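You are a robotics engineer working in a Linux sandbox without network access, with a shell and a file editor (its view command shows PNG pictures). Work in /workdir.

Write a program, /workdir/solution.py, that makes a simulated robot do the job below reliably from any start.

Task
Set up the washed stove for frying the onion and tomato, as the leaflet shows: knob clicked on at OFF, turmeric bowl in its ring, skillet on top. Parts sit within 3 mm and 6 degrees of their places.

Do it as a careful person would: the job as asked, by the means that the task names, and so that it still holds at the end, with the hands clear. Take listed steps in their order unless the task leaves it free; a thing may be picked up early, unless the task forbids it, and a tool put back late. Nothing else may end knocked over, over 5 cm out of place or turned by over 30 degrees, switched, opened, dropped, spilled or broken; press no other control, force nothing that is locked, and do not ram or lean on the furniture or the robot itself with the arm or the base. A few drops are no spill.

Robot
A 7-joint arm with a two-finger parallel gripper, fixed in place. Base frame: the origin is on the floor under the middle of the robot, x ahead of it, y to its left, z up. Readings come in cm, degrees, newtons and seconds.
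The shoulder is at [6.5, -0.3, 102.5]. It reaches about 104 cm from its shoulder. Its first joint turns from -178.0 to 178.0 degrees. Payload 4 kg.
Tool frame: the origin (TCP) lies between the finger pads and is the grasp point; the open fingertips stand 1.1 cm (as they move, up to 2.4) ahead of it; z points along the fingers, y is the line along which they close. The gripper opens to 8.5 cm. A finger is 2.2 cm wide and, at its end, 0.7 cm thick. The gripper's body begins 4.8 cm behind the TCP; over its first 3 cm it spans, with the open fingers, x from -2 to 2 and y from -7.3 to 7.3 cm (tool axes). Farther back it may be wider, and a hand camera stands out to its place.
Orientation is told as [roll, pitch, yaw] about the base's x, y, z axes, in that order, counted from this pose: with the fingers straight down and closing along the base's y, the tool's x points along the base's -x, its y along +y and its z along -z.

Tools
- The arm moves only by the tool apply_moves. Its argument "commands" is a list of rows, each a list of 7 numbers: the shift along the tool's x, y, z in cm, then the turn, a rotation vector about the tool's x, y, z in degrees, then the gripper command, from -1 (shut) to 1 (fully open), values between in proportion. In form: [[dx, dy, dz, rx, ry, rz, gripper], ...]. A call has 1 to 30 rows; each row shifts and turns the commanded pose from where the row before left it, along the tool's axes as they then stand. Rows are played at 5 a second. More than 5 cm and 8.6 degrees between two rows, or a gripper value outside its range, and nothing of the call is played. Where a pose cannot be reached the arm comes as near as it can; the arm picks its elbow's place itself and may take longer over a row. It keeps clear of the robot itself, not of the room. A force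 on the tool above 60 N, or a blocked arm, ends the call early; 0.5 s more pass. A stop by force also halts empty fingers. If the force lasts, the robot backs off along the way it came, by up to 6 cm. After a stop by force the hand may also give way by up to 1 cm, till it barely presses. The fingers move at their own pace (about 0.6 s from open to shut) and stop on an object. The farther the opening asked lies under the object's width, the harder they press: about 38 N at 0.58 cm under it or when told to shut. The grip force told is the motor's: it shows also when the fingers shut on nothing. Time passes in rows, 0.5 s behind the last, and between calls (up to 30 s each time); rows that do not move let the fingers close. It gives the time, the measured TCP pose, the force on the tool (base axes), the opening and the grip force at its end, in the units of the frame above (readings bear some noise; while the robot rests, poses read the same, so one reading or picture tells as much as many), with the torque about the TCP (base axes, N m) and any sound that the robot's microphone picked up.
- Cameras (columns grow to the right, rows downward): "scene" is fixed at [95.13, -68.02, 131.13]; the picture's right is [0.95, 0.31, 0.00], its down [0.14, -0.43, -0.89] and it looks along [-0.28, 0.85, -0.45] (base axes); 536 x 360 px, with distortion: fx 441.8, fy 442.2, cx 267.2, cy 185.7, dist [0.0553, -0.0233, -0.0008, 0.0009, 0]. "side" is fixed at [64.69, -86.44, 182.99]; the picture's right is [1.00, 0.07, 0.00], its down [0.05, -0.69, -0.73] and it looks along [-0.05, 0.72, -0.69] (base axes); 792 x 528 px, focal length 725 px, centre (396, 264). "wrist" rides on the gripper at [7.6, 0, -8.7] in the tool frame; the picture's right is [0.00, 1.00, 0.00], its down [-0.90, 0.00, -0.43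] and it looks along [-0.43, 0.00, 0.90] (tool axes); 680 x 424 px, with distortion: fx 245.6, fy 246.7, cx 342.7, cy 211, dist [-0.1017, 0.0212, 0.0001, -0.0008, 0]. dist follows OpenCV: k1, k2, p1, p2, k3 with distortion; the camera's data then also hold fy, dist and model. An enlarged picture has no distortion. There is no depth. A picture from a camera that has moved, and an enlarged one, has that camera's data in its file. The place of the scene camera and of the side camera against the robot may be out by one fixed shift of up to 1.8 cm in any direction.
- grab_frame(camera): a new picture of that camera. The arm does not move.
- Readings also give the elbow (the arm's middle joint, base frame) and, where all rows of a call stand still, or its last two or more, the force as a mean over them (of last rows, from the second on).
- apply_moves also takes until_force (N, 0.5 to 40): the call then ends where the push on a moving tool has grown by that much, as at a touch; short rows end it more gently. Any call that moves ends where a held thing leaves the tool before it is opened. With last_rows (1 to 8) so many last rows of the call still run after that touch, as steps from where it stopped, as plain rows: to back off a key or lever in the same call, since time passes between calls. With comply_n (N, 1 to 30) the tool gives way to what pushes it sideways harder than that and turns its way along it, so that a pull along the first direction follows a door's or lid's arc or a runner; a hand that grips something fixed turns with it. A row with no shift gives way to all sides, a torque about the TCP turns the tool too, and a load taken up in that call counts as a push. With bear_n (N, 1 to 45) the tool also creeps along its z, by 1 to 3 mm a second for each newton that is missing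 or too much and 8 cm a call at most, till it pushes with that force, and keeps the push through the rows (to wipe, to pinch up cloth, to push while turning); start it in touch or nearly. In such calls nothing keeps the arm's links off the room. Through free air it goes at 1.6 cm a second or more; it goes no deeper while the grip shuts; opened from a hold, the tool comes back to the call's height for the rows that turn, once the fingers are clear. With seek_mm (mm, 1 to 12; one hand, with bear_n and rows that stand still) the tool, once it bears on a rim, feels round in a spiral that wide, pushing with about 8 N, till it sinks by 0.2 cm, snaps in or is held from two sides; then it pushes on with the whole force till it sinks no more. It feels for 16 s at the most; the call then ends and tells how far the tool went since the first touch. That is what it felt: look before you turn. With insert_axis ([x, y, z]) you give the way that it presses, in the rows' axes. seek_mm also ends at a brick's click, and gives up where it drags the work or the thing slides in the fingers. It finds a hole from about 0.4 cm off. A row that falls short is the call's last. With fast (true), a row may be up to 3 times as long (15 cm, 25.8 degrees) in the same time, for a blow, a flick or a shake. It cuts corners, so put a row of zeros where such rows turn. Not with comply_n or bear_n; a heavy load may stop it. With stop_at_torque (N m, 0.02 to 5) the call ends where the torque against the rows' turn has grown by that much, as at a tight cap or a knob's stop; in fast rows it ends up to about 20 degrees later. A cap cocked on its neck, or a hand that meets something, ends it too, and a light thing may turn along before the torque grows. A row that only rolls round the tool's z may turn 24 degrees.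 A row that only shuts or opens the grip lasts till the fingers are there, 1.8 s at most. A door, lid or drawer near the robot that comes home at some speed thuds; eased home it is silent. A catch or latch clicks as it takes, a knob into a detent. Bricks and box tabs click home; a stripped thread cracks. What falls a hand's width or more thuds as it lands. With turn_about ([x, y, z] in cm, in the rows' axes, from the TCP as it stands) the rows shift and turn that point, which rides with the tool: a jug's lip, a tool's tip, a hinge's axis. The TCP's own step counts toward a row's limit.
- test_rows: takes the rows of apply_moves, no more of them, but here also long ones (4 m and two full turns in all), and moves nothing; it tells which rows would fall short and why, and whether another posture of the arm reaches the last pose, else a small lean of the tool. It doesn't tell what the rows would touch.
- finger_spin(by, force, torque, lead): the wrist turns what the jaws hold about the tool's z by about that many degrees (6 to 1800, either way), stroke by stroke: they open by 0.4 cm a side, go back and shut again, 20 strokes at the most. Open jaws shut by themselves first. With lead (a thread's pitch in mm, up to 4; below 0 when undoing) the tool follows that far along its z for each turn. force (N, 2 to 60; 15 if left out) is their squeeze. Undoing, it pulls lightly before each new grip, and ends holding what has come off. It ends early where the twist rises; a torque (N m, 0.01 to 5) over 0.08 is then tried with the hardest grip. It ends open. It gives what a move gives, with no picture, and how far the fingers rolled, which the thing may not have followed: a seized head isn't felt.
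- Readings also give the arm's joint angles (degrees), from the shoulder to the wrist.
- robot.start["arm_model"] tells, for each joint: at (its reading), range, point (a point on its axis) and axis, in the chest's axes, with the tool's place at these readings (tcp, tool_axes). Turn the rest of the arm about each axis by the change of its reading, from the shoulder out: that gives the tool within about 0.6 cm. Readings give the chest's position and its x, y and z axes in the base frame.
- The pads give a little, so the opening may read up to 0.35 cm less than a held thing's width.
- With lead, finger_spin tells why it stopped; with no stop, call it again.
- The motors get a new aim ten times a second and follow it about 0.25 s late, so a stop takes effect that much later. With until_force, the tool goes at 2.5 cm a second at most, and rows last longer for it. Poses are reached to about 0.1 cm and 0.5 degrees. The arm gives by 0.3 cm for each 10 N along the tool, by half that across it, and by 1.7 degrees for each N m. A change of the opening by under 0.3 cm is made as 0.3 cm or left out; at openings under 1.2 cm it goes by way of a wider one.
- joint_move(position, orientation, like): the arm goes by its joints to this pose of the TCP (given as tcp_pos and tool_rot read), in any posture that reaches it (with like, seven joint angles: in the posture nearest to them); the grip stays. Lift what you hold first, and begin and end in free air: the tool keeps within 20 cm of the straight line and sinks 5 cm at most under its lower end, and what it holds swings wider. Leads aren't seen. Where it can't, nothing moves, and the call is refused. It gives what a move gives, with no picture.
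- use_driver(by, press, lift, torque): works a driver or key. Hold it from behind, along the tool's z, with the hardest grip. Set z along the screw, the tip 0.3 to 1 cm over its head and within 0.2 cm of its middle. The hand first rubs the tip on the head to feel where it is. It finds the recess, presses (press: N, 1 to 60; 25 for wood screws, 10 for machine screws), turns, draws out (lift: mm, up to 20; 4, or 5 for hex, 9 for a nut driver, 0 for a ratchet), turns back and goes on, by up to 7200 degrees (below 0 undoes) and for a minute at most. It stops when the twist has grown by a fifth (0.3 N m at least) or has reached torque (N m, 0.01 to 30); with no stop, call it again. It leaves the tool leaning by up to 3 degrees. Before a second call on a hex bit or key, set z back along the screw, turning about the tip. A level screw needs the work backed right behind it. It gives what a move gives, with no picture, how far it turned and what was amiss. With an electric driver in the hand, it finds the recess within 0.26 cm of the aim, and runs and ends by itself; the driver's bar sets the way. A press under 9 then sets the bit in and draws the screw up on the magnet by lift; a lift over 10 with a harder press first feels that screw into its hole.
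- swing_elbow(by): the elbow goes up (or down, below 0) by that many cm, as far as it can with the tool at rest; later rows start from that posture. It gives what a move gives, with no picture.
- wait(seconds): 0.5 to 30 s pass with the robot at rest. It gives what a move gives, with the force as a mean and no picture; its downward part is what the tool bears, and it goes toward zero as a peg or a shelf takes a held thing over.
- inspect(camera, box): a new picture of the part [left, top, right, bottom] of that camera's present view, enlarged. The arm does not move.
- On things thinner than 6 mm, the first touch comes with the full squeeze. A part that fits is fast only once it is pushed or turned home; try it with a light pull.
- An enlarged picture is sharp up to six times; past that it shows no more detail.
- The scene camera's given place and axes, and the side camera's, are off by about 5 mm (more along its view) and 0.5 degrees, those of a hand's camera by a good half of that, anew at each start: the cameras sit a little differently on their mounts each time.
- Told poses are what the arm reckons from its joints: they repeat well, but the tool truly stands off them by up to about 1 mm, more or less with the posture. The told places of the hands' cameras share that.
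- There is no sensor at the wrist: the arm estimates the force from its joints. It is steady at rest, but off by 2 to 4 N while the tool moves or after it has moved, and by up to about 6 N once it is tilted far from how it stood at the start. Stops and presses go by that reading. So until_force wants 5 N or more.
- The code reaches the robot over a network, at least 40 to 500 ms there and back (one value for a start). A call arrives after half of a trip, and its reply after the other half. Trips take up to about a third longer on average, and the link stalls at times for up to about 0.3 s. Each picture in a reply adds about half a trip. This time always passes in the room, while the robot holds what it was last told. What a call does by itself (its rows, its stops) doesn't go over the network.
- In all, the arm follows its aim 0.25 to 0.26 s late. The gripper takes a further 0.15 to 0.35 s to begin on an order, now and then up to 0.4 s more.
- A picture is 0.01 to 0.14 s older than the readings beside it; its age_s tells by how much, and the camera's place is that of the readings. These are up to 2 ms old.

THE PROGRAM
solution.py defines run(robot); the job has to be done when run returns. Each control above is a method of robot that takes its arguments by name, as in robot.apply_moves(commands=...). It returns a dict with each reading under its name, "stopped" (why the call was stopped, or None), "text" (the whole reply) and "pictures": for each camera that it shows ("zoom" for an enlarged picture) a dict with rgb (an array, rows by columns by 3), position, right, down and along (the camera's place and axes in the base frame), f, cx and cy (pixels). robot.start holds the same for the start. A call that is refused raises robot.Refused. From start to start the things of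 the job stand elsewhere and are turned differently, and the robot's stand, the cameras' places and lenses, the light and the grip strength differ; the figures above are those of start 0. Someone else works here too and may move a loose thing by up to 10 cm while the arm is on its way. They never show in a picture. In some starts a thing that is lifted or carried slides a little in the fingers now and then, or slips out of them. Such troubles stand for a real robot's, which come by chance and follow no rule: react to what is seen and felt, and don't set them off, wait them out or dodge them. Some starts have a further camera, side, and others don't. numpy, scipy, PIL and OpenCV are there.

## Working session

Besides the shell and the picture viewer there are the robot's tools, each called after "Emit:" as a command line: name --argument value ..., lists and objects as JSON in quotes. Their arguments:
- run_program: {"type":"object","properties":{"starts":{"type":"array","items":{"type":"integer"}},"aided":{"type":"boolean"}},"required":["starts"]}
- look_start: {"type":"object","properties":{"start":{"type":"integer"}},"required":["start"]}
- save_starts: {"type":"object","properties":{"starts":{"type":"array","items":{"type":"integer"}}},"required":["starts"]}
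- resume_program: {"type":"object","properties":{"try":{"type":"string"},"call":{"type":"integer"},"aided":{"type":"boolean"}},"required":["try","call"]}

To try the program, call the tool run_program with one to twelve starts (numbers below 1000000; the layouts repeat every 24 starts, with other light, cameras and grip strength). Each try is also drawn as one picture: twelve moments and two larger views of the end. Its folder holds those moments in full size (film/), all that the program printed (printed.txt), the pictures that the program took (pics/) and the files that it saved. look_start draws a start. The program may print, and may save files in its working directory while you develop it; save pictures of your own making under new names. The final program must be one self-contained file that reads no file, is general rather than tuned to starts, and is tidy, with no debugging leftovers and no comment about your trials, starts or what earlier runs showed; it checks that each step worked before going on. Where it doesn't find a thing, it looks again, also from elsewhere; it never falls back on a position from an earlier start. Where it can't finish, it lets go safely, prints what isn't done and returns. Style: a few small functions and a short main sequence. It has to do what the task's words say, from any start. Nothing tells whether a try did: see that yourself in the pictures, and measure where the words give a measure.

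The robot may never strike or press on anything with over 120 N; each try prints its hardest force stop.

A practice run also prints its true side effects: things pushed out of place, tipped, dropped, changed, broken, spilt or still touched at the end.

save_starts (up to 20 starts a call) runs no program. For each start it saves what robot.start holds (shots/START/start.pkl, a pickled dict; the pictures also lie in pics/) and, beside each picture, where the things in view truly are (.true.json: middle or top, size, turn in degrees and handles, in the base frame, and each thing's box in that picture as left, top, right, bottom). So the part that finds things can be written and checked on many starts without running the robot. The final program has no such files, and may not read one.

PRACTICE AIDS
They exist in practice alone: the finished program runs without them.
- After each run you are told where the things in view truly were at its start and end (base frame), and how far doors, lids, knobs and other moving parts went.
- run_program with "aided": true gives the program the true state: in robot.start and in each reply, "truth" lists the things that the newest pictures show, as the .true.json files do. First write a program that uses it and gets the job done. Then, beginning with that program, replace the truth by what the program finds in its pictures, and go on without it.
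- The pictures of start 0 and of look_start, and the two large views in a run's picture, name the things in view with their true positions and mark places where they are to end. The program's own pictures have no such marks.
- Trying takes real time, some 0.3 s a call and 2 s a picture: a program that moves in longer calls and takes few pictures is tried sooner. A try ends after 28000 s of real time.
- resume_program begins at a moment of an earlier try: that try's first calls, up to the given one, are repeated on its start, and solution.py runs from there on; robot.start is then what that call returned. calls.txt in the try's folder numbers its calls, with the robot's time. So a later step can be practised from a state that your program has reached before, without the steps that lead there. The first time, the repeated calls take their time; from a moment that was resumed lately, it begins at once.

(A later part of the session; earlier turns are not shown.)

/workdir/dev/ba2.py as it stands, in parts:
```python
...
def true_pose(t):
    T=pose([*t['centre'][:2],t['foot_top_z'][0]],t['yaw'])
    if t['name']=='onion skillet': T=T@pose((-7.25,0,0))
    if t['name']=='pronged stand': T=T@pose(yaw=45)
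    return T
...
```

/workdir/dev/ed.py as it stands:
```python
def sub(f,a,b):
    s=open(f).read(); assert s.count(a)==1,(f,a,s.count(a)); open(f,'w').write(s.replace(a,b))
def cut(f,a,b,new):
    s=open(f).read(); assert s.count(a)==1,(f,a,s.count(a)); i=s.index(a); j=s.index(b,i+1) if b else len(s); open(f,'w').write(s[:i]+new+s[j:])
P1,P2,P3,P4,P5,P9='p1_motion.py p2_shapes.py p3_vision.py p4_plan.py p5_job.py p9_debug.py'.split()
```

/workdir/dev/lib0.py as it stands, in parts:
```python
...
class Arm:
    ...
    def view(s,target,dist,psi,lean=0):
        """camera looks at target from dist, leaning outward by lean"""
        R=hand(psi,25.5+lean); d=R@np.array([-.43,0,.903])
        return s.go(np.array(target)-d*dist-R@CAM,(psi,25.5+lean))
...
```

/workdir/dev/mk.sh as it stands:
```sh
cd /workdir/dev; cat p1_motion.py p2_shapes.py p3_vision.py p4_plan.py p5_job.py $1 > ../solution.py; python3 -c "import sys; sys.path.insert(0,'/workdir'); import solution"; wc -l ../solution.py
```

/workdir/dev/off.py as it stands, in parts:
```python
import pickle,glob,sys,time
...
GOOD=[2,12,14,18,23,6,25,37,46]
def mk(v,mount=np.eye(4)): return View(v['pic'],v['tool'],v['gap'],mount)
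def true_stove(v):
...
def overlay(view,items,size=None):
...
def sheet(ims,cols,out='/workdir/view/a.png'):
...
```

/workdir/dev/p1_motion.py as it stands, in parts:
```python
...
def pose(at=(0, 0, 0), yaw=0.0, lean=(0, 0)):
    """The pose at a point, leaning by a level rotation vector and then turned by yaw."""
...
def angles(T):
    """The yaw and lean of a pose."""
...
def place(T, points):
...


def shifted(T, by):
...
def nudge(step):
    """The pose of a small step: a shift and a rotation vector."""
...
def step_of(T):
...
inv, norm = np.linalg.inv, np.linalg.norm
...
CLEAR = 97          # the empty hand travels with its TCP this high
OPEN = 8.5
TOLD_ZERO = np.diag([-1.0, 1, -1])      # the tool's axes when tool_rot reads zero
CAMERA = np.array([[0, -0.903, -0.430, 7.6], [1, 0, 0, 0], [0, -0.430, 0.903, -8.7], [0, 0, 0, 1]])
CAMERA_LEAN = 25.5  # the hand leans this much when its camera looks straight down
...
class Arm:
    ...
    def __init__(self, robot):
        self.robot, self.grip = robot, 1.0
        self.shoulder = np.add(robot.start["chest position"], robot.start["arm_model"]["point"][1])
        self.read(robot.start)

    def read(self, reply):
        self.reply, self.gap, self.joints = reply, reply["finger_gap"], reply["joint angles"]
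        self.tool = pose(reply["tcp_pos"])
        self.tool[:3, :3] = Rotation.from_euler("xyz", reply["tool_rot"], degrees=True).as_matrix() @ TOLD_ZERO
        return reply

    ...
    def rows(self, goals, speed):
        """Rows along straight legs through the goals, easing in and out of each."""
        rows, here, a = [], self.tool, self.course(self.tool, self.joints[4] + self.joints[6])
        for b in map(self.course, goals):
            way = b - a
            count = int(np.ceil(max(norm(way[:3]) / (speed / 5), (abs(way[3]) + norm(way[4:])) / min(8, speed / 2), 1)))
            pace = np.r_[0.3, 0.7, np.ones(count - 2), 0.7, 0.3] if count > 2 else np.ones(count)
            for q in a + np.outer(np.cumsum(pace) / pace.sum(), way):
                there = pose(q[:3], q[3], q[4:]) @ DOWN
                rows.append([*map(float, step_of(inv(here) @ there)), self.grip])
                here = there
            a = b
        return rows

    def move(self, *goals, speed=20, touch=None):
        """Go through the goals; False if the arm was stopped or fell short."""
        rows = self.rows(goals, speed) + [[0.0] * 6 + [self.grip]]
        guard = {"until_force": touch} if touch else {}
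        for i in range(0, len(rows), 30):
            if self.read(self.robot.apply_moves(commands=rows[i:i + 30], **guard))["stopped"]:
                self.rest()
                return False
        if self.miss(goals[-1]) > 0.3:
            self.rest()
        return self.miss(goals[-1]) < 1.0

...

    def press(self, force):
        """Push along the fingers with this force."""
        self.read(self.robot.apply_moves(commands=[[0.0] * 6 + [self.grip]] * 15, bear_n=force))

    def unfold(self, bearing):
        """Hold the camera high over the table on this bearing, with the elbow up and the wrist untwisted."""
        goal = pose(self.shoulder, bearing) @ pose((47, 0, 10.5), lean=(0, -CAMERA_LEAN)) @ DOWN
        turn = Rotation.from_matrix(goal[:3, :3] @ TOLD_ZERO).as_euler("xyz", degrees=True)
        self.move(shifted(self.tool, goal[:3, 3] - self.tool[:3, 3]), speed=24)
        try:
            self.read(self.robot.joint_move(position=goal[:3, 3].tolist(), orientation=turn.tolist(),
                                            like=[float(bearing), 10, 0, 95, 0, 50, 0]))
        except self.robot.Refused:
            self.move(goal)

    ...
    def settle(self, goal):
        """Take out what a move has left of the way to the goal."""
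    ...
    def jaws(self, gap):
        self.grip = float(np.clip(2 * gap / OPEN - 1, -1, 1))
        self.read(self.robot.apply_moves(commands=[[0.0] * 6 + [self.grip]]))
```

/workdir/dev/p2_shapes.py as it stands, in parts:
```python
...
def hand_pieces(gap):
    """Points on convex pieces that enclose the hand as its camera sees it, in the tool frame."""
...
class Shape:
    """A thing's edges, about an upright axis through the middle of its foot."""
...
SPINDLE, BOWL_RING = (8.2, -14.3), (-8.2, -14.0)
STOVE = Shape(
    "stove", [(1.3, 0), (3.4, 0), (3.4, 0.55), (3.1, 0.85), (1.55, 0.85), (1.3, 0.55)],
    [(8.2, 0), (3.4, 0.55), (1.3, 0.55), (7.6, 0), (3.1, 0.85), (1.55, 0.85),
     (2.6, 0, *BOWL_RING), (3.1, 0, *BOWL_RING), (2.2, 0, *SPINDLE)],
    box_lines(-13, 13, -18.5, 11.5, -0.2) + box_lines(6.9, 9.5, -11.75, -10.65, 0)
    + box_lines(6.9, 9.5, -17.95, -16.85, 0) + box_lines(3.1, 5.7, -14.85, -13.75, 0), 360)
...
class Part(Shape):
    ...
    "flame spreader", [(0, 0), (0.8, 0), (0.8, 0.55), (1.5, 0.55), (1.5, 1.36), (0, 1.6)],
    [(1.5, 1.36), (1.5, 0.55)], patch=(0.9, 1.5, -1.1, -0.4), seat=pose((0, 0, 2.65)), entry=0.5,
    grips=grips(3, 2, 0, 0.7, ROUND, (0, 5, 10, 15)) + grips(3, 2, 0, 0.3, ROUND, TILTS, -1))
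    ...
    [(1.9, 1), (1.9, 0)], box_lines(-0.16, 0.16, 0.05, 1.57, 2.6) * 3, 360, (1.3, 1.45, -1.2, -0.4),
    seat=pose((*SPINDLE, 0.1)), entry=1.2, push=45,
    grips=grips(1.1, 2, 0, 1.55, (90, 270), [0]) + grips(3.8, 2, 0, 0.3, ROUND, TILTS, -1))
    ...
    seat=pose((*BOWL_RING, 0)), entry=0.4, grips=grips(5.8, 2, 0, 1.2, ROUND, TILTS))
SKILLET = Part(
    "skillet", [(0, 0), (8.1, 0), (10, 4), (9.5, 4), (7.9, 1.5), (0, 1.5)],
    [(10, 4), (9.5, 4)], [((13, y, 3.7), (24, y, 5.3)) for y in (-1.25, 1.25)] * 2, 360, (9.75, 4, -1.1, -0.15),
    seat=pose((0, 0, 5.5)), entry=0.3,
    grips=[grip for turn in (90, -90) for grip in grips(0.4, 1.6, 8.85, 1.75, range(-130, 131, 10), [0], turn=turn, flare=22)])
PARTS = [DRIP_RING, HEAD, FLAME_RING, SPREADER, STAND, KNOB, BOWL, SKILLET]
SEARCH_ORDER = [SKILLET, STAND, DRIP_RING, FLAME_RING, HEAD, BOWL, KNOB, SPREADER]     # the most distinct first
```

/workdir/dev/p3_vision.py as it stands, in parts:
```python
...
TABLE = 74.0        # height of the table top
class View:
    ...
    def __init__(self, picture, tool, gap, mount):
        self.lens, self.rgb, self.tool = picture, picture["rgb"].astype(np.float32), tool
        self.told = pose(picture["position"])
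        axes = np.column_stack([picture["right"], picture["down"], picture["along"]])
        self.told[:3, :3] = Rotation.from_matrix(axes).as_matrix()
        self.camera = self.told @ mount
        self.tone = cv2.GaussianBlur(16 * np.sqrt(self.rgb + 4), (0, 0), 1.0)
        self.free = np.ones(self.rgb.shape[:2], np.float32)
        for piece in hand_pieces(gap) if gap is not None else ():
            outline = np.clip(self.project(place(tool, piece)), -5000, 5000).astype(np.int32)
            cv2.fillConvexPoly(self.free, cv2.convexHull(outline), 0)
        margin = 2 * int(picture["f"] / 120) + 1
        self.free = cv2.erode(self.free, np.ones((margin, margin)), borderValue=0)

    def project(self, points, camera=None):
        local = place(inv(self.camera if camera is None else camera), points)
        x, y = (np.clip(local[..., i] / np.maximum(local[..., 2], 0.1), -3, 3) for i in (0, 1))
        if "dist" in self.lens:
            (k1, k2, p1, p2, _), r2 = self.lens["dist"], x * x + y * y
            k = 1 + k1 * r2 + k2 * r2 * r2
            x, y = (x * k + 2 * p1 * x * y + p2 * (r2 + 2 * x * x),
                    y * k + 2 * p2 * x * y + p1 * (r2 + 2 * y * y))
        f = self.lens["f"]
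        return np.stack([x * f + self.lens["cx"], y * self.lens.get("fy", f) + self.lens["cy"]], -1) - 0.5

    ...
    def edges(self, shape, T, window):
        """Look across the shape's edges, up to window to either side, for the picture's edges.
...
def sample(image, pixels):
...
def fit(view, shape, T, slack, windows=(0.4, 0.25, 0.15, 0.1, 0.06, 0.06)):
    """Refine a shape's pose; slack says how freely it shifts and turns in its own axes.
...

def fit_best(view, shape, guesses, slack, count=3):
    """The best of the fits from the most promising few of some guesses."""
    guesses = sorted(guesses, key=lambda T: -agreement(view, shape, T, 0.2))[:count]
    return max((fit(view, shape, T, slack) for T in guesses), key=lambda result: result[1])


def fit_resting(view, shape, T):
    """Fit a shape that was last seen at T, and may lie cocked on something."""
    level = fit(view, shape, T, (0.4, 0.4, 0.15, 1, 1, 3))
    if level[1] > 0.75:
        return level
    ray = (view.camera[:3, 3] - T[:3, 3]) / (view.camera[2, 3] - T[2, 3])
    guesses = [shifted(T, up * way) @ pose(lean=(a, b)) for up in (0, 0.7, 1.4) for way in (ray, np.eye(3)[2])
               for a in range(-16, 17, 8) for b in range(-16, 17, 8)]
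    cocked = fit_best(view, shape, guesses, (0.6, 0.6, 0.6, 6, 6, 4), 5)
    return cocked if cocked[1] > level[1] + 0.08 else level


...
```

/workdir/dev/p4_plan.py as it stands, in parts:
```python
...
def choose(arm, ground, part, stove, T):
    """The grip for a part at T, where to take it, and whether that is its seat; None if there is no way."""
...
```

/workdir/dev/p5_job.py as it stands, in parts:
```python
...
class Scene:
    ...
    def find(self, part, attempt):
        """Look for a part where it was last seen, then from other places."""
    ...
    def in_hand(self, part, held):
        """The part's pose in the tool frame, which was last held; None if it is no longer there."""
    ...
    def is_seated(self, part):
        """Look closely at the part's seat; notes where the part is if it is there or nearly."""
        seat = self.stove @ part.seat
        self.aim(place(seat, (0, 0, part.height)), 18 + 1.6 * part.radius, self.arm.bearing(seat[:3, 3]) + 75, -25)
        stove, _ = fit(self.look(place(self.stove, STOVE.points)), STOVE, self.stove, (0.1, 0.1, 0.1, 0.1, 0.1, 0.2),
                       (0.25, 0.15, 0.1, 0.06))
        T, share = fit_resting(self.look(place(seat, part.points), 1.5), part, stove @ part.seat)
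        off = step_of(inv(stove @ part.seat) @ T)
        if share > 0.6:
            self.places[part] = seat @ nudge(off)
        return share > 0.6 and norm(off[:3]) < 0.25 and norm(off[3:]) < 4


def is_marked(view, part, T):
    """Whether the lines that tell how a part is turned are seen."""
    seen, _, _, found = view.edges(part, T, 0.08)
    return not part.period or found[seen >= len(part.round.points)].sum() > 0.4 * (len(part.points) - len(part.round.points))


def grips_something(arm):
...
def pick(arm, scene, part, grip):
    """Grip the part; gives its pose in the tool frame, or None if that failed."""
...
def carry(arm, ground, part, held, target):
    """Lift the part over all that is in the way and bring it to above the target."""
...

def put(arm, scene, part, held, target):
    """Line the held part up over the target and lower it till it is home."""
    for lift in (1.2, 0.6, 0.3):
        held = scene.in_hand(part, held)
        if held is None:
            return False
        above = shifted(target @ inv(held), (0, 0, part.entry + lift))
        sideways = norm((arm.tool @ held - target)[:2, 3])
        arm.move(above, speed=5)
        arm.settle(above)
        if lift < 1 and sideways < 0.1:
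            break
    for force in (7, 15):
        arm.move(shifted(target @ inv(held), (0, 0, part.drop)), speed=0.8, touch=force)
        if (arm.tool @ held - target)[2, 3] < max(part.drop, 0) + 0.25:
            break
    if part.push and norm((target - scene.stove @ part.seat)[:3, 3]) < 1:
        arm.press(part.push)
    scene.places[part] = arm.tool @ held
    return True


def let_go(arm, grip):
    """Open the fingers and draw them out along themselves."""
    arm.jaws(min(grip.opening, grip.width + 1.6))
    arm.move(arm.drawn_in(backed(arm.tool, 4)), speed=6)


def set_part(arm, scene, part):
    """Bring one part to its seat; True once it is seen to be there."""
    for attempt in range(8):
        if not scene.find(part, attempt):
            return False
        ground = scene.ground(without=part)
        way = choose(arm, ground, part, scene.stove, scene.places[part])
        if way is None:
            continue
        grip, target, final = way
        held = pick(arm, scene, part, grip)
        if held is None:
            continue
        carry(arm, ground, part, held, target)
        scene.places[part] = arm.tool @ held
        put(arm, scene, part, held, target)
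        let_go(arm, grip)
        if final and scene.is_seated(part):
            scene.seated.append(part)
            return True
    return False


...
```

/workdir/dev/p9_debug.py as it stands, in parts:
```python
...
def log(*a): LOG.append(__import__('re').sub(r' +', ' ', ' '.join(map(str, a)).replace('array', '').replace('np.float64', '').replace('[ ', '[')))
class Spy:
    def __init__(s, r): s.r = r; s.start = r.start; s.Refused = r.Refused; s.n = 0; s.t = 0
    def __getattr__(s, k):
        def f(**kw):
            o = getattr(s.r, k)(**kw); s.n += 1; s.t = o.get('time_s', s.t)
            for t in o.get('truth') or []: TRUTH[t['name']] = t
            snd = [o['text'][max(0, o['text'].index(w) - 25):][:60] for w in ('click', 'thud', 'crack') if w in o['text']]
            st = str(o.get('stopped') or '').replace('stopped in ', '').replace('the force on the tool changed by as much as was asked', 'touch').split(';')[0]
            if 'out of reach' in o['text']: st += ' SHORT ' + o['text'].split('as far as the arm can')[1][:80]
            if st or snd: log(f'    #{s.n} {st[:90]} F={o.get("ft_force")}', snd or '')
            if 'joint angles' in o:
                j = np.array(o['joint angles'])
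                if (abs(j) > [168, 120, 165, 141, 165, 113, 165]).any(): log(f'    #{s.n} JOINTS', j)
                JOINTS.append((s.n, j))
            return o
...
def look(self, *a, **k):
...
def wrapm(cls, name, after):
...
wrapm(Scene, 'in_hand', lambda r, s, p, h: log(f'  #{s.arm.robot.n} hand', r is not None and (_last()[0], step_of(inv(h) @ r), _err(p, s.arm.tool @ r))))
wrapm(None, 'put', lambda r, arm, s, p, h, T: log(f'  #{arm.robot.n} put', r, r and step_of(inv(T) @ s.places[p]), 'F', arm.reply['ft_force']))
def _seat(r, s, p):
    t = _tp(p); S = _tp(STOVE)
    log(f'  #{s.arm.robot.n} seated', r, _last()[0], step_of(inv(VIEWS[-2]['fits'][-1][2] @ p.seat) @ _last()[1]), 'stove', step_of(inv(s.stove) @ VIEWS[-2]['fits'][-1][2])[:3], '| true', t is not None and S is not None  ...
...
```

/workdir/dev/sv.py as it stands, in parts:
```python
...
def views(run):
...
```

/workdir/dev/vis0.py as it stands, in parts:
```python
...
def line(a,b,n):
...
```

View /workdir/view/a.png

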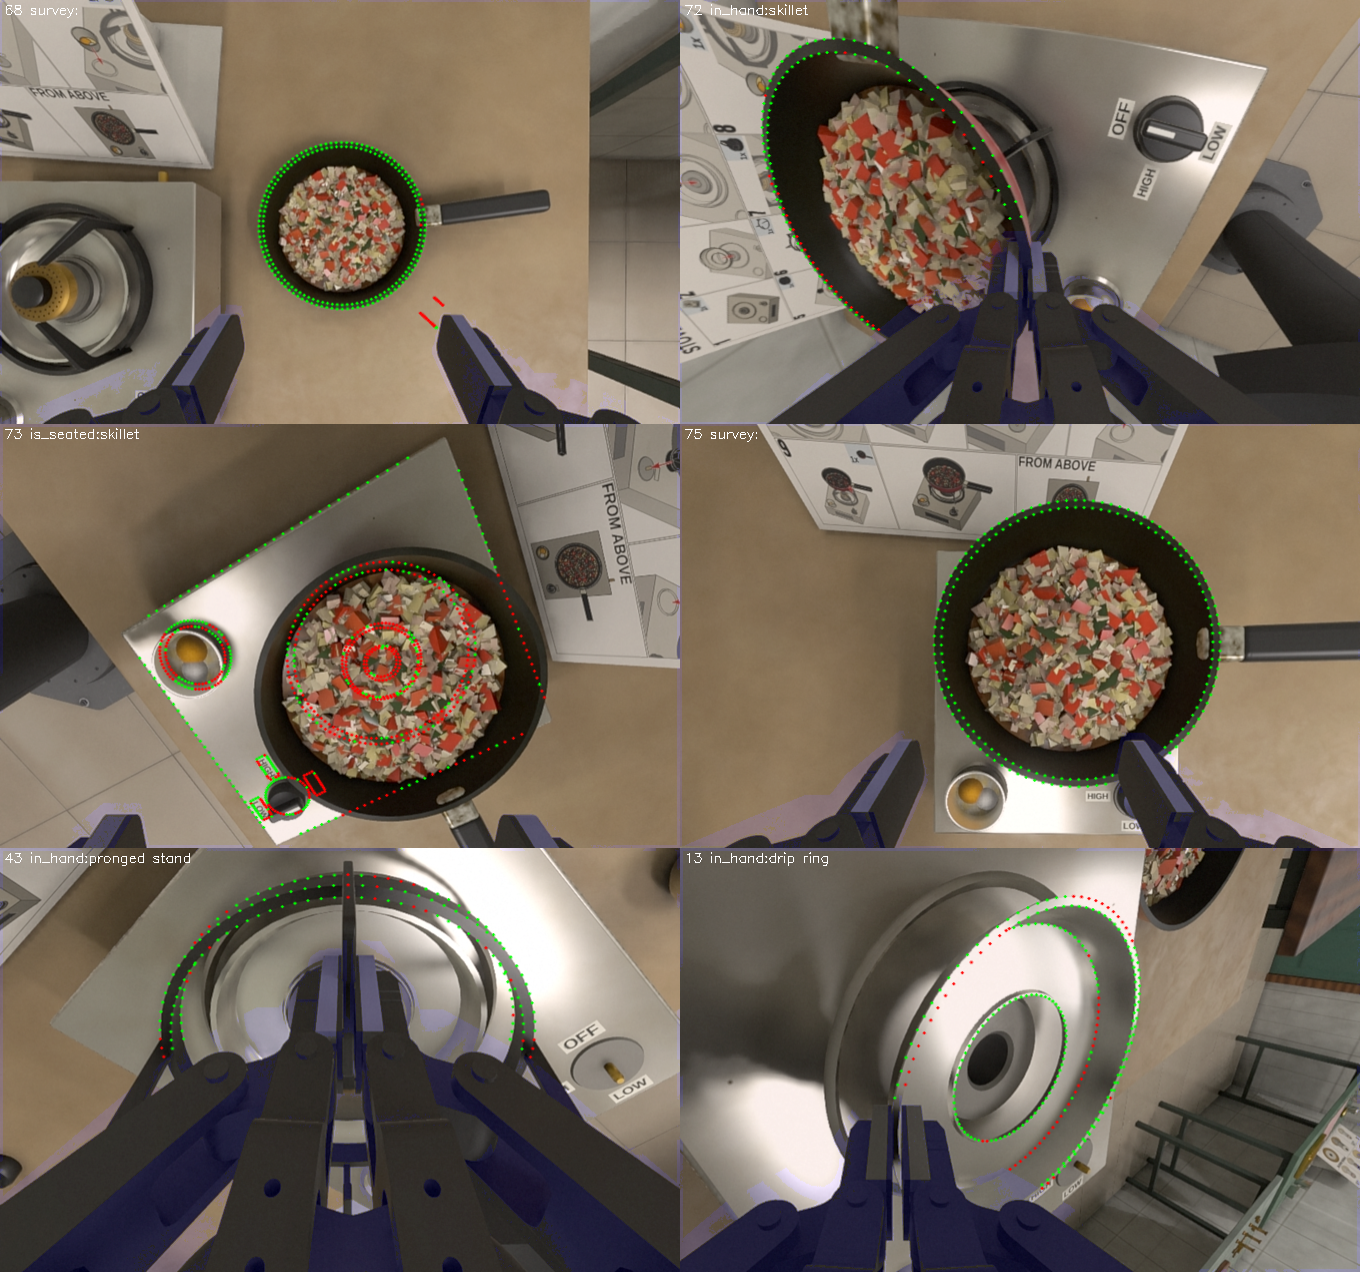

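```bash
cd /workdir/dev && sed -n 240,252p ../runs/015_start0/calls.txt && cat > ../solution.py <<'E'
import numpy as np
def run(robot):
    print(list(robot.start.keys()))
    z=robot.start['tcp_pos'][2]; print(robot.start['tcp_pos'], robot.start['tool_rot'])
    for i in range(40):
        r=robot.apply_moves(commands=[[0,0,0.1,0,0,0,-1],[0,0,0,0,0,0,-1],[0,0,0,0,0,0,-1]])
        k=[t for t in r.get('truth') or [] if t['name']=='gas knob']
        extra={a:b for a,b in r.items() if 'sound' in a or 'hear' in a}
        print(i,np.round(r['tcp_pos'],2),r['ft_force'],extra,[l for l in r['text'].split('\n') if 'click' in l or 'sound' in l], k and k[0]['foot_top_z'])
        if r['ft_force'][2]>50 or r['stopped']: break
    print(r['text'])
    r=robot.grab_frame(camera='wrist'); print([t for t in r['truth'] if t['name']=='gas knob'])
E
```

```text
240 428.8 s inspect
241 430.0 s apply_moves
242 430.2 s inspect
243 431.5 s apply_moves
244 432.7 s apply_moves
245 433.8 s apply_moves
246 437.1 s apply_moves
247 438.3 s wait
248 440.8 s apply_moves
249 442.1 s wait
250 445.8 s apply_moves
251 447.9 s apply_moves
252 450.1 s apply_moves
```

Emit:
resume_program --try "015_start0" --call 245 --aided true

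```text
start 0: the program ran to its end; ended at 488 s after 41 calls; force stops 0; side effects: sv knob is still touched; picture: runs/016_start0/film.png
truly, at the start (base frame, cm): single-burner stove middle [58.4, 30.1, 78.6], turned -45.0 degrees; drip ring middle [78.0, -7.7, 74.7], turned 110.0 degrees; burner head middle [34.3, 33.0, 75.8], turned 22.0 degrees; flame ring middle [27.6, 41.9, 74.7], turned -4.0 degrees; flame spreader middle [16.0, 48.5, 74.8], turned 78.0 degrees; pronged stand middle [41.4, 53.6, 76.7], turned -40.0 degrees; turmeric bowl middle [65.7, 7.2, 75.3], turned 99.0 degrees; onion skillet middle [91.3, 12.5, 76.8], turned -38.0 degrees; gas knob middle [33.0, 68.0, 75.3], turned 82.0 degrees
truly, at the end (base frame, cm): single-burner stove middle [58.4, 30.2, 78.6], turned -45.0 degrees; drip ring middle [60.1, 31.9, 82.7], turned 127.0 degrees; burner head middle [60.1, 31.9, 82.4], turned 56.0 degrees; flame ring middle [60.1, 32.0, 84.4], turned -33.0 degrees; flame spreader middle [60.1, 32.0, 85.4], turned 36.0 degrees; pronged stand middle [60.1, 32.0, 84.7], turned -135.0 degrees; turmeric bowl middle [65.7, 7.2, 75.3], turned 99.0 degrees; onion skillet middle [91.3, 12.5, 76.8], turned -38.0 degrees; gas knob middle [55.8, 15.9, 83.5], turned -46.0 degrees; leaflet middle [72.1, 57.0, 87.3], turned -48.0 degrees
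, 85.1]
9 [55.83 16.02 87.14] [-0.2, 0.9, 0.6] {} [] [82.3, 85.0]
10 [55.86 16.02 87.13] [-0.1, 0.6, 2.9] {} [] [82.3, 85.0]
11 [55.84 16.02 87.12] [-0.3, 0.6, 3.4] {} [] [82.3, 85.0]
12 [55.85 16.02 87.12] [-0.5, 0.6, 5.4] {} [] [82.3, 85.0]
13 [55.88 16.02 87.11] [-0.9, 0.4, 7.0] {} [] [82.2, 85.0]
14 [55.88 16.02 87.11] [-1.6, 0.3, 8.8] {} [] [82.2, 85.0]
15 [55.88 16.03 87.11] [-2.0, 0.1, 10.5] {} [] [82.2, 85.0]
16 [55.87 16.03 87.11] [-0.6, -0.7, 11.7] {} [] [82.2, 85.0]
17 [55.89 16.03 87.1 ] [-2.9, -0.3, 13.8] {} [] [82.2, 85.0]
18 [55.87 16.03 87.1 ] [-1.7, -1.0, 15.3] {} [] [82.2, 85.0]
19 [55.88 16.02 87.09] [-2.3, -0.2, 17.0] {} [] [82.2, 85.0]
20 [55.87 16.02 87.09] [-2.7, -1.2, 18.6] {} [] [82.2, 84.9]
21 [55.87 16.02 87.09] [-3.4, -0.4, 20.4] {} [] [82.2, 84.9]
22 [55.89 16.   86.98] [-3.4, -1.3, 20.7] {'heard': 'snap'} [] [82.2, 84.8]
23 [55.89 16.   86.98] [-3.9, -1.4, 22.0] {} [] [82.2, 84.8]
24 [55.89 16.   86.98] [-4.4, -1.5, 23.6] {} [] [82.2, 84.8]
25 [55.89 16.   86.98] [-5.0, -1.7, 25.4] {} [] [82.2, 84.8]
26 [55.89 16.   86.97] [-5.6, -1.8, 27.2] {} [] [82.2, 84.8]
27 [55.89 15.99 86.97] [-6.2, -2.0, 28.9] {} [] [82.2, 84.8]
28 [55.89 15.99 86.97] [-6.9, -2.3, 30.6] {} [] [82.2, 84.8]
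29 [55.89 15.99 86.97] [-7.5, -2.4, 32.2] {} [] [82.2, 84.8]
30 [55.89 15.99 86.97] [-8.1, -2.7, 34.1] {} [] [82.2, 84.8]
31 [55.89 15.99 86.96] [-9.2, -1.8, 35.9] {} [] [82.2, 84.8]
32 [55.89 15.99 86.94] [-9.2, -2.9, 37.2] {} [] [82.2, 84.8]
33 [55.89 16.   86.88] [-9.8, -1.9, 37.1] {} [] [82.2, 84.8]
34 [55.93 16.   86.78] [-9.5, -1.3, 37.2] {} [] [82.2, 84.8]
35 [55.93 16.02 86.7 ] [-9.5, -1.8, 37.4] {} [] [82.2, 84.8]
36 [55.94 16.04 86.61] [-9.3, -2.0, 37.5] {} [] [82.2, 84.8]
37 [55.94 16.04 86.57] [-9.6, -2.3, 38.4] {} [] [82.2, 84.8]
38 [55.97 16.04 86.53] [-10.3, -2.5, 40.1] {} [] [82.2, 84.8]
39 [55.96 16.04 86.53] [-8.6, -2.0, 40.1] {} [] [82.2, 84.8]
time_s: 487.2
tcp_pos: [55.96, 16.04, 86.53]
tool_rot: [0.9, -0.3, -136.4]
ft_force: [-8.6, -2.0, 40.1]
mean force: [-8.63, -2.01, 40.14]
ft_torque: [0.27, 0.29, 0.08]
finger_gap: 1.09
gripper_force: 37.6
joint angles: [29.7, 39.8, 19.3, 85.7, -13.6, 56.7, 36.6]
elbow: [29.81, 12.89, 134.7]
joints allow a turn about the tool's z of: [250.0, -190.0]
chest position: [-0.07, -0.03, 102.49]
chest axes: [[1.0, 0.0, 0.0009], [0.0, 1.0, 0.0003], [-0.0009, -0.0003, 1.0]]
[{'name': 'gas knob', 'centre': [55.8, 15.9, 83.5], 'size': [3.8, 3.8, 2.6], 'yaw': -46.0, 'tilt': 0, 'foot_top_z': [82.2, 84.8]}]
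```

```bash
cd /workdir/dev && cat > ../solution.py <<'E'
import numpy as np
def run(robot):
    print(robot.start['tcp_pos'], robot.start['tool_rot'])
    r=robot.apply_moves(commands=[[0,0,0,0,0,0,-1]]*10,bear_n=10,seek_mm=3,insert_axis=[0,0,1])
    print(r['text'][:330], {k:v for k,v in r.items() if k not in robot.start})
    r=robot.wait(seconds=1); print(r['tcp_pos'],r['ft_force'])
    r=robot.apply_moves(commands=[[0,0,0,0,0,0,.75]]*5); print(r['tcp_pos'],r['ft_force'])
    r=robot.apply_moves(commands=[[0,0,-1,0,0,0,.75]]*4); print(r['tcp_pos'],r['ft_force'])
E
```

```text
(no output)
```

Emit:
resume_program --try "015_start0" --call 68

```text
start 0: the program ran to its end; ended at 145 s after 4 calls; force stops 0; side effects: none; picture: runs/017_start0/film.png
truly, at the start (base frame, cm): single-burner stove middle [58.4, 30.1, 78.6], turned -45.0 degrees; drip ring middle [78.0, -7.7, 74.7], turned 110.0 degrees; burner head middle [34.3, 33.0, 75.8], turned 22.0 degrees; flame ring middle [27.6, 41.9, 74.7], turned -4.0 degrees; flame spreader middle [16.0, 48.5, 74.8], turned 78.0 degrees; pronged stand middle [41.4, 53.6, 76.7], turned -40.0 degrees; turmeric bowl middle [65.7, 7.2, 75.3], turned 99.0 degrees; onion skillet middle [91.3, 12.5, 76.8], turned -38.0 degrees; gas knob middle [33.0, 68.0, 75.3], turned 82.0 degrees
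truly, at the end (base frame, cm): single-burner stove middle [58.4, 30.1, 78.6], turned -45.0 degrees; drip ring middle [60.0, 31.9, 82.7], turned 127.0 degrees; burner head middle [60.0, 31.9, 82.4], turned 52.0 degrees; flame ring middle [27.6, 41.9, 74.7], turned -4.0 degrees; flame spreader middle [16.0, 48.5, 74.8], turned 78.0 degrees; pronged stand middle [41.4, 53.6, 76.7], turned -40.0 degrees; turmeric bowl middle [65.7, 7.2, 75.3], turned 99.0 degrees; onion skillet middle [91.3, 12.5, 76.8], turned -38.0 degrees; gas knob middle [33.0, 68.0, 75.3], turned 82.0 degrees; leaflet middle [72.1, 57.0, 87.3], turned -48.0 degrees
[60.06, 31.85, 87.12] [0.2, 0.2, -149.8]
time_s: 139.4
tcp_pos: [59.96, 31.74, 85.22]
tool_rot: [-0.1, 0.5, -149.7]
ft_force: [-0.8, 0.4, 0.7]
mean force: [-0.55, -0.76, 4.27]
ft_torque: [0.0, 0.16, 0.24]
finger_gap: 5.61
gripper_force: 37.9
joint angles: [25.6, 53.0, -10.7, 59.9, 9.1, 67.4, -5.3]
elbow: [36.52, 14.02, 127.9]
joints allow a turn about the tool's z of:  {"joints allow a turn about the tool's z of": [200.0, -200.0], 'the tool went since the first touch': [-0.06, -0.1, -1.89], 'stopped in row 10': 'it sank and bears again, or is held from two sides; the commanded pose is now the measured one'}
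[59.97, 31.74, 85.22] [-1.4, 0.6, 0.4]
[59.97, 31.74, 85.22] [-0.8, 0.6, 0.5]
[60.0, 31.71, 89.26] [-0.2, 0.4, -1.7]
```

```bash
cd /workdir/dev && cat > t11.py <<'E'
from sv import *
from ba2 import true_pose
V=views('015_start0'); ims=[]
for i in (68,75,74,70):
    v=V[i]; w=mk(v,v['mount']); T=true_pose(v['truth']['onion skillet'])
    T2=fit(w,SKILLET.round,T,(.3,.3,.2,.5,.5,0))[0]; T3,q=fit(w,SKILLET,T2,(.1,.1,.1,.5,.5,3))
    seen,px,ac,f=w.edges(SKILLET,T3,.08); m=seen>=200
    print(i,step_of(inv(T)@T2),step_of(inv(T)@T3),q,m.sum(),f[m].sum(), [(n,round(q,2),T[:3,3].round(1),round(angles(T)[0])) for n,_,T,q in v['fits'] if n=='skillet'][:6])
    im=overlay(w,[(SKILLET,T3)]); c=w.project(place(T,(17,0,4))).astype(int); c=np.clip(c,(170,106),(510,318))
    ims.append(cv2.resize(im[c[1]-106:c[1]+106,c[0]-170:c[0]+170],(680,424)))
sheet(ims,2)
E
python3 t11.py
```

```text
68 [ 0.03 -0.02  0.18 -0.1   0.13  0.  ] [ 0.04 -0.02  0.18 -0.03 -0.4   0.19] 0.99375 120 120 [('skillet', np.float64(0.99), array([85.6, 16.9, 74.1]), 0), ('skillet', np.float64(0.87), array([85.6, 17. , 74.1]), -87), ('skillet', np.float64(0.86), array([85.6, 17. , 74.1]), -180)]
75 [-0.03  0.04  0.22  0.11 -0.07  0.  ] [-0.03  0.04  0.2   0.18 -0.47  0.22] 1.0 64 64 [('skillet', np.float64(0.86), array([60.2, 31.9, 87.8]), -44), ('skillet', np.float64(0.83), array([60.2, 31.9, 87.8]), -44), ('skillet', np.float64(1.0), array([60.2, 32. , 87.8]), 173), ('skillet', np.float64(1.0), array([60.2, 32. , 87.7]), 173)]
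74 [-0.17  0.08  0.2  -0.2   0.13  0.  ] [-0.18  0.08  0.2  -0.24  0.18  0.25] 0.9954545454545455 20 20 [('skillet', np.float64(1.0), array([60.1, 32.1, 87.7]), -44)]
70 [-0.01 -0.12  0.23  0.29 -0.14  0.  ] [-0.   -0.12  0.22  0.3  -0.18 -0.  ] 0.8846153846153846 0 0 [('skillet', np.float64(0.88), array([85.5, 16.9, 74.2]), -39)]
```

View /workdir/view/a.png

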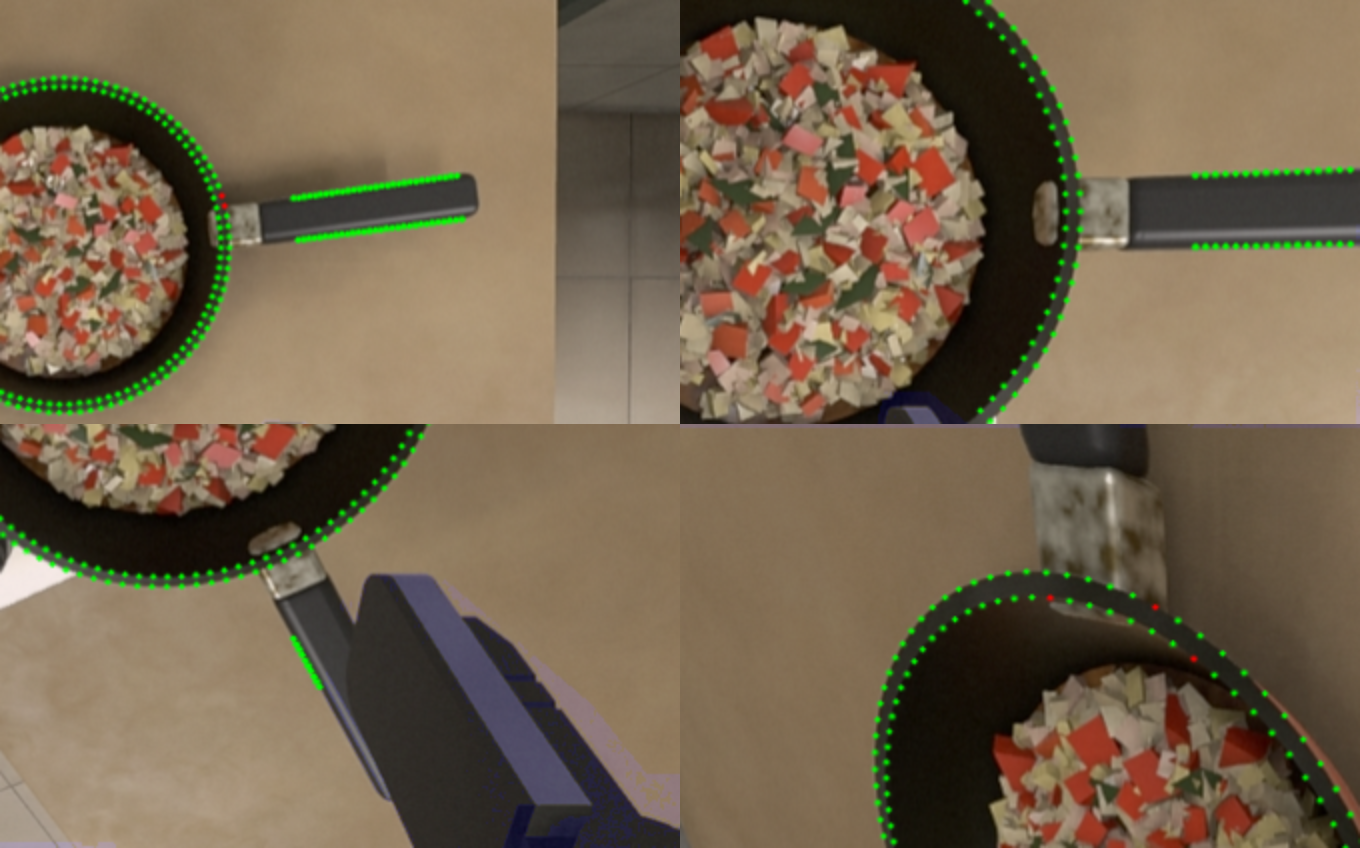

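```bash
cd /workdir/dev && cat > t12.py <<'E'
from sv import *
from ba2 import true_pose
V=views('015_start0'); D=[]
R=Shape('r',[(0,0),(8.1,0),(10,4.1),(9.5,4.1),(7.9,1.5),(0,1.5)],[(10,4.1),(9.5,4.1)])
for i in (68,75,74,70,71,72,80,85):
    v=V[i]; w=mk(v,v['mount']); T=true_pose(v['truth']['onion skillet'])
    T2=fit(w,R,T,(.3,.3,.2,1,1,0))[0]; D.append((i,w,T2))
ims=[]
for i,w,T in D:
    # rectify on plane z=3.9
    x,y=np.meshgrid(np.arange(8.5,15.3,.02),np.arange(-2.8,2.8,.02)); im=sample(w.rgb,w.project(place(T,np.stack([x,y,0*x+3.9],-1))))
    im=np.clip(255*(im/255)**.6,0,255).astype(np.uint8)[:,:,::-1].copy()
    for yy in (-1.25,1.25): cv2.line(im,(0,int((yy+2.8)*50)),(340,int((yy+2.8)*50)),(0,255,0),1)
    cv2.line(im,(200,0),(200,280),(0,255,0),1)
    cv2.putText(im,f"{i} eye {place(inv(T),w.camera[:3,3]).round(0)}",(2,12),0,.4,(255,255,255)); ims.append(im)
sheet(ims,4)
E
python3 t12.py
```

```text
(no output)
```

View /workdir/view/a.png

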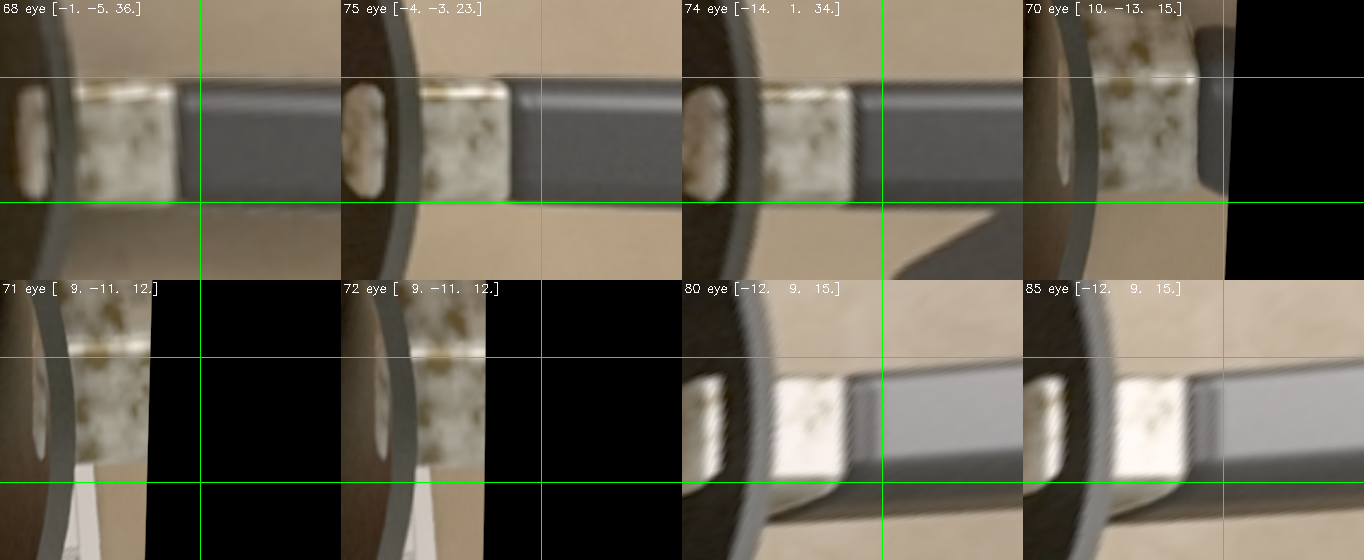

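```bash
cd /workdir/dev && python3 - <<'E'
from ed import *
cut(P2,'SKILLET = Part(','PARTS = [','''SKILLET = Part(
    "skillet", [(0, 0), (8.1, 0), (10, 4.1), (9.5, 4.1), (7.9, 1.5), (0, 1.5)], [(10, 4.1), (9.5, 4.1)],
    [line for side in (-1, 1) for line in (((10, 1.15 * side, 3.7), (12, 1.15 * side, 3.7)),
                                           ((12, 1.25 * side, 3.65), (24, 1.25 * side, 5.4)))] * 2,
    360, (9.75, 4.1, -1.1, -0.15), seat=pose((0, 0, 5.5)), entry=0.3,
    grips=[grip for turn in (90, -90) for grip in grips(0.4, 1.6, 8.85, 1.85, range(-130, 131, 10), [0], turn=turn, flare=22)])
''')
sub(P2,'seat=pose((*SPINDLE, 0.1)), entry=1.2, push=45','seat=pose((*SPINDLE, 0.2)), entry=1.1, push=52')
sub(P2,'seat=pose((0, 0, 2.65))','seat=pose((0, 0, 2.6))')
cut(P3,'        for piece in hand_pieces(gap) if gap','    def project','''        for piece in hand_pieces(gap) if gap is not None else ():
            self.hide(place(tool, piece))
        margin = 2 * int(picture["f"] / 120) + 1
        self.free = cv2.erode(self.free, np.ones((margin, margin)), borderValue=0)

    def hide(self, points):
        """Leave out of the picture what lies within the outline of these points."""
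        outline = np.clip(self.project(points), -5000, 5000).astype(np.int32)
        cv2.fillConvexPoly(self.free, cv2.convexHull(outline), 0)

''')
cut(P3,'def fit_best','def fit_resting','''def fit_best(view, shape, guesses, slack, count=3):
    """The best of the fits from the most promising few of some guesses."""
    guesses = sorted(guesses, key=lambda T: -view.edges(shape, T, 0.2)[3].sum())[:count]
    return max((fit(view, shape, T, slack) for T in guesses), key=lambda result: view.edges(shape, result[0], 0.06)[3].sum())


''')
sub(P1,'''        self.robot, self.grip = robot, 1.0
''','''        self.robot, self.grip, self.snapped = robot, 1.0, False
''')
sub(P1,'''        self.tool = pose(reply["tcp_pos"])
''','''        self.snapped |= any(sound in str(reply.get("heard")) for sound in ("snap", "click"))
        self.tool = pose(reply["tcp_pos"])
''')
cut(P1,'    def press(self','    def unfold','''    def play(self, rows, **options):
        """Play rows of steps with the grip as it is."""
        commands = [[*map(float, row), self.grip] for row in rows]
        return self.read(self.robot.apply_moves(commands=commands, **options))

    def feel_in(self):
        """Bear down lightly and feel round till the held part sinks into its seat."""
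        self.play([STILL] * 10, bear_n=10, seek_mm=3, insert_axis=(-self.tool[2, :3]).tolist())

    def press(self, force):
        """Push along the fingers, up to this force, till something snaps home; then take the push off."""
        start, depth, step = self.tool, 0, np.array([0, 0, 0.1, 0, 0, 0])
        while not self.snapped and self.reply["ft_force"][2] < force and depth < 5:
            self.play([step, step, STILL])
            depth += 2 * step[2]
        self.play([step / step[2] * ((inv(start) @ self.tool)[2, 3] - depth) / 5] * 5 + [STILL])

''')
sub(P1,'''OPEN = 8.5
''','''OPEN = 8.5
STILL = np.zeros(6)
''')
sub(P1,'''                rows.append([*map(float, step_of(inv(here) @ there)), self.grip])''','''                rows.append(step_of(inv(here) @ there))''')
sub(P1,'''self.rows(goals, speed) + [[0.0] * 6 + [self.grip]]''','''self.rows(goals, speed) + [STILL]''')
sub(P1,'''            if self.read(self.robot.apply_moves(commands=rows[i:i + 30], **guard))["stopped"]:''','''            if self.play(rows[i:i + 30], **guard)["stopped"]:''')
sub(P1,'''        self.read(self.robot.apply_moves(commands=[[0.0] * 6 + [self.grip]]))''','''        self.play([STILL])''')
cut(P5,'        stove, _ = fit(self.look','\n\ndef is_marked','''        view = self.look(place(self.stove, STOVE.points))
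        for other in (*self.seated, part):
            view.hide(place(self.stove @ other.seat, other.round.cloud))
        stove, _ = fit(view, STOVE, self.stove, (0.1, 0.1, 0.05, 0.1, 0.1, 0.2), (0.25, 0.15, 0.1, 0.06))
        T, share = fit_resting(self.look(place(seat, part.points), 1.5), part, stove @ part.seat)
        off = step_of(inv(stove @ part.seat) @ T)
        if share > 0.6:
            self.places[part] = seat @ nudge(off)
        return share > 0.6 and norm(off[:2]) < 0.27 and off[2] < 0.3 and norm(off[3:5]) < 3.5 and abs(off[5]) < 4.5
''')
sub(P5,'> 0.4 * (len(part.points)','> 0.3 * (len(part.points)')
cut(P5,'def put(','def let_go','''def line_up(arm, scene, part, held, target):
    """Hold the part just over the target; gives its pose in the tool frame, or None if it is lost."""
    for lift in (1.2, 0.6, 0.3):
        held = scene.in_hand(part, held)
        if held is None:
            break
        above = shifted(target @ inv(held), (0, 0, part.entry + lift))
        sideways = norm((arm.tool @ held - target)[:2, 3])
        arm.move(above, speed=5)
        arm.settle(above)
        if lift < 1 and sideways < 0.1:
            break
    return held


def put(arm, part, held, target, final):
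    """Lower the part onto the target, and work it home if that is its seat; True if it went all the way."""
    def height():
        return (arm.tool @ held - target)[2, 3] - max(part.drop, 0)

    arm.snapped = False
    arm.move(shifted(target @ inv(held), (0, 0, part.drop)), speed=0.8, touch=7)
    if final and height() > 0.4:
        arm.feel_in()
    if final and part.push and height() < 0.6:
        arm.press(part.push)
    return height() < 0.5 and (arm.snapped or not part.push)


def set_down(arm, held):
    """Lower whatever is still in the fingers till it rests."""
    if grips_something(arm):
        arm.move(shifted(arm.tool, (0, 0, TABLE - (arm.tool @ held)[2, 3])), speed=2, touch=7)


''')
cut(P5,'def set_part','def run','''def bring(arm, scene, part):
    """Take the part from where it was seen to its seat, or to where it can be gripped better; True if to its seat."""
    ground = scene.ground(without=part)
    grip, target, final = choose(arm, ground, part, scene.stove, scene.places[part]) or (None,) * 3
    held = grip and pick(arm, scene, part, grip)
    if held is None:
        return False
    lined_up = line_up(arm, scene, part, held, target) if carry(arm, ground, part, held, target) else None
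    if lined_up is None:
        set_down(arm, held)
    home = lined_up is not None and put(arm, part, lined_up, target, final)
    scene.places[part] = arm.tool @ (held if lined_up is None else lined_up)
    let_go(arm, grip)
    return home and final


def set_part(arm, scene, part):
    """Bring one part to its seat; True once it is seen to be there."""
    for attempt in range(8):
        if not scene.find(part, attempt):
            return False
        if bring(arm, scene, part) and scene.is_seated(part):
            scene.seated.append(part)
            return True
    return False


''')
cut(P9,"            snd = [","            st = str(","            snd = o.get('heard')\n")
cut(P9,"wrapm(None, 'put'","def _seat","wrapm(None, 'put', lambda r, arm, p, h, T, f: log(f'  #{arm.robot.n} put', r, step_of(inv(T) @ arm.tool @ h), 'F', arm.reply['ft_force']))\n")
sub(P9,"def run(robot):\n","for _n in ('feel_in', 'press'): wrapm(Arm, _n, lambda r, a, *x, _n=_n: log(f'  #{a.robot.n}', _n, a.reply['ft_force'], a.reply.get('the tool went since the first touch')))\ndef run(robot):\n")
E
cat > sm.py <<'E'
import sys,glob,re
for a in sys.argv[1:]:
  for d in sorted(glob.glob(f'/workdir/runs/{a}*'),key=lambda d:int(d.split('start')[1])):
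    L=open(d+'/log.txt').read().split('\n'); o=d.split('/')[-1]+': '
    for l in L:
        if l.startswith('stove'): o+=l.split('truetilt')[0][6:]
        elif re.match(r'[A-Z]{3}',l) and 't=' in l: o+=' |'+l.split(' t=')[0].split()[-1][:4].lower().replace('ring',l[0].lower()+'ring')+('~' if 'final=False' in l else 'NONE' if 'None' in l else '')
        elif ' pick False' in l: o+=' PICKFAIL'
        elif ' carry False' in l: o+=' CARRYFAIL'+l.split()[0]
        elif ' hand False' in l: o+=' LOST'
        elif 'feel_in' in l: o+=' feel'
        elif 'thud' in l: o+=' THUD'
        elif 'SHORT' in l: o+=' SHORT'
        elif 'JOINTS' in l: o+=' J'
        elif 'Traceback' in l: o+=' CRASH'
        elif ' seated ' in l:
            m=re.search(r'true \(\(\[(.*?)\]',l); t=[float(x) for x in m.group(1).split(',')] if m else None
            e=[float(x) for x in re.search(r'\[(.*?)\]',l).group(1).split()]
            o+=(' ' if 'True' in l else ' NOT ')+f'{(e[0]**2+e[1]**2)**.5*100:.0f}'+(f'/{(t[0]**2+t[1]**2)**.5*100:.0f}' if t else '')
        elif l.startswith('calls'): o+=' || '+l
    print(re.sub(r'( J| SHORT)+',lambda m:m.group(1),o))
E
sh mk.sh p9_debug.py
```

```text
1004 ../solution.py
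```

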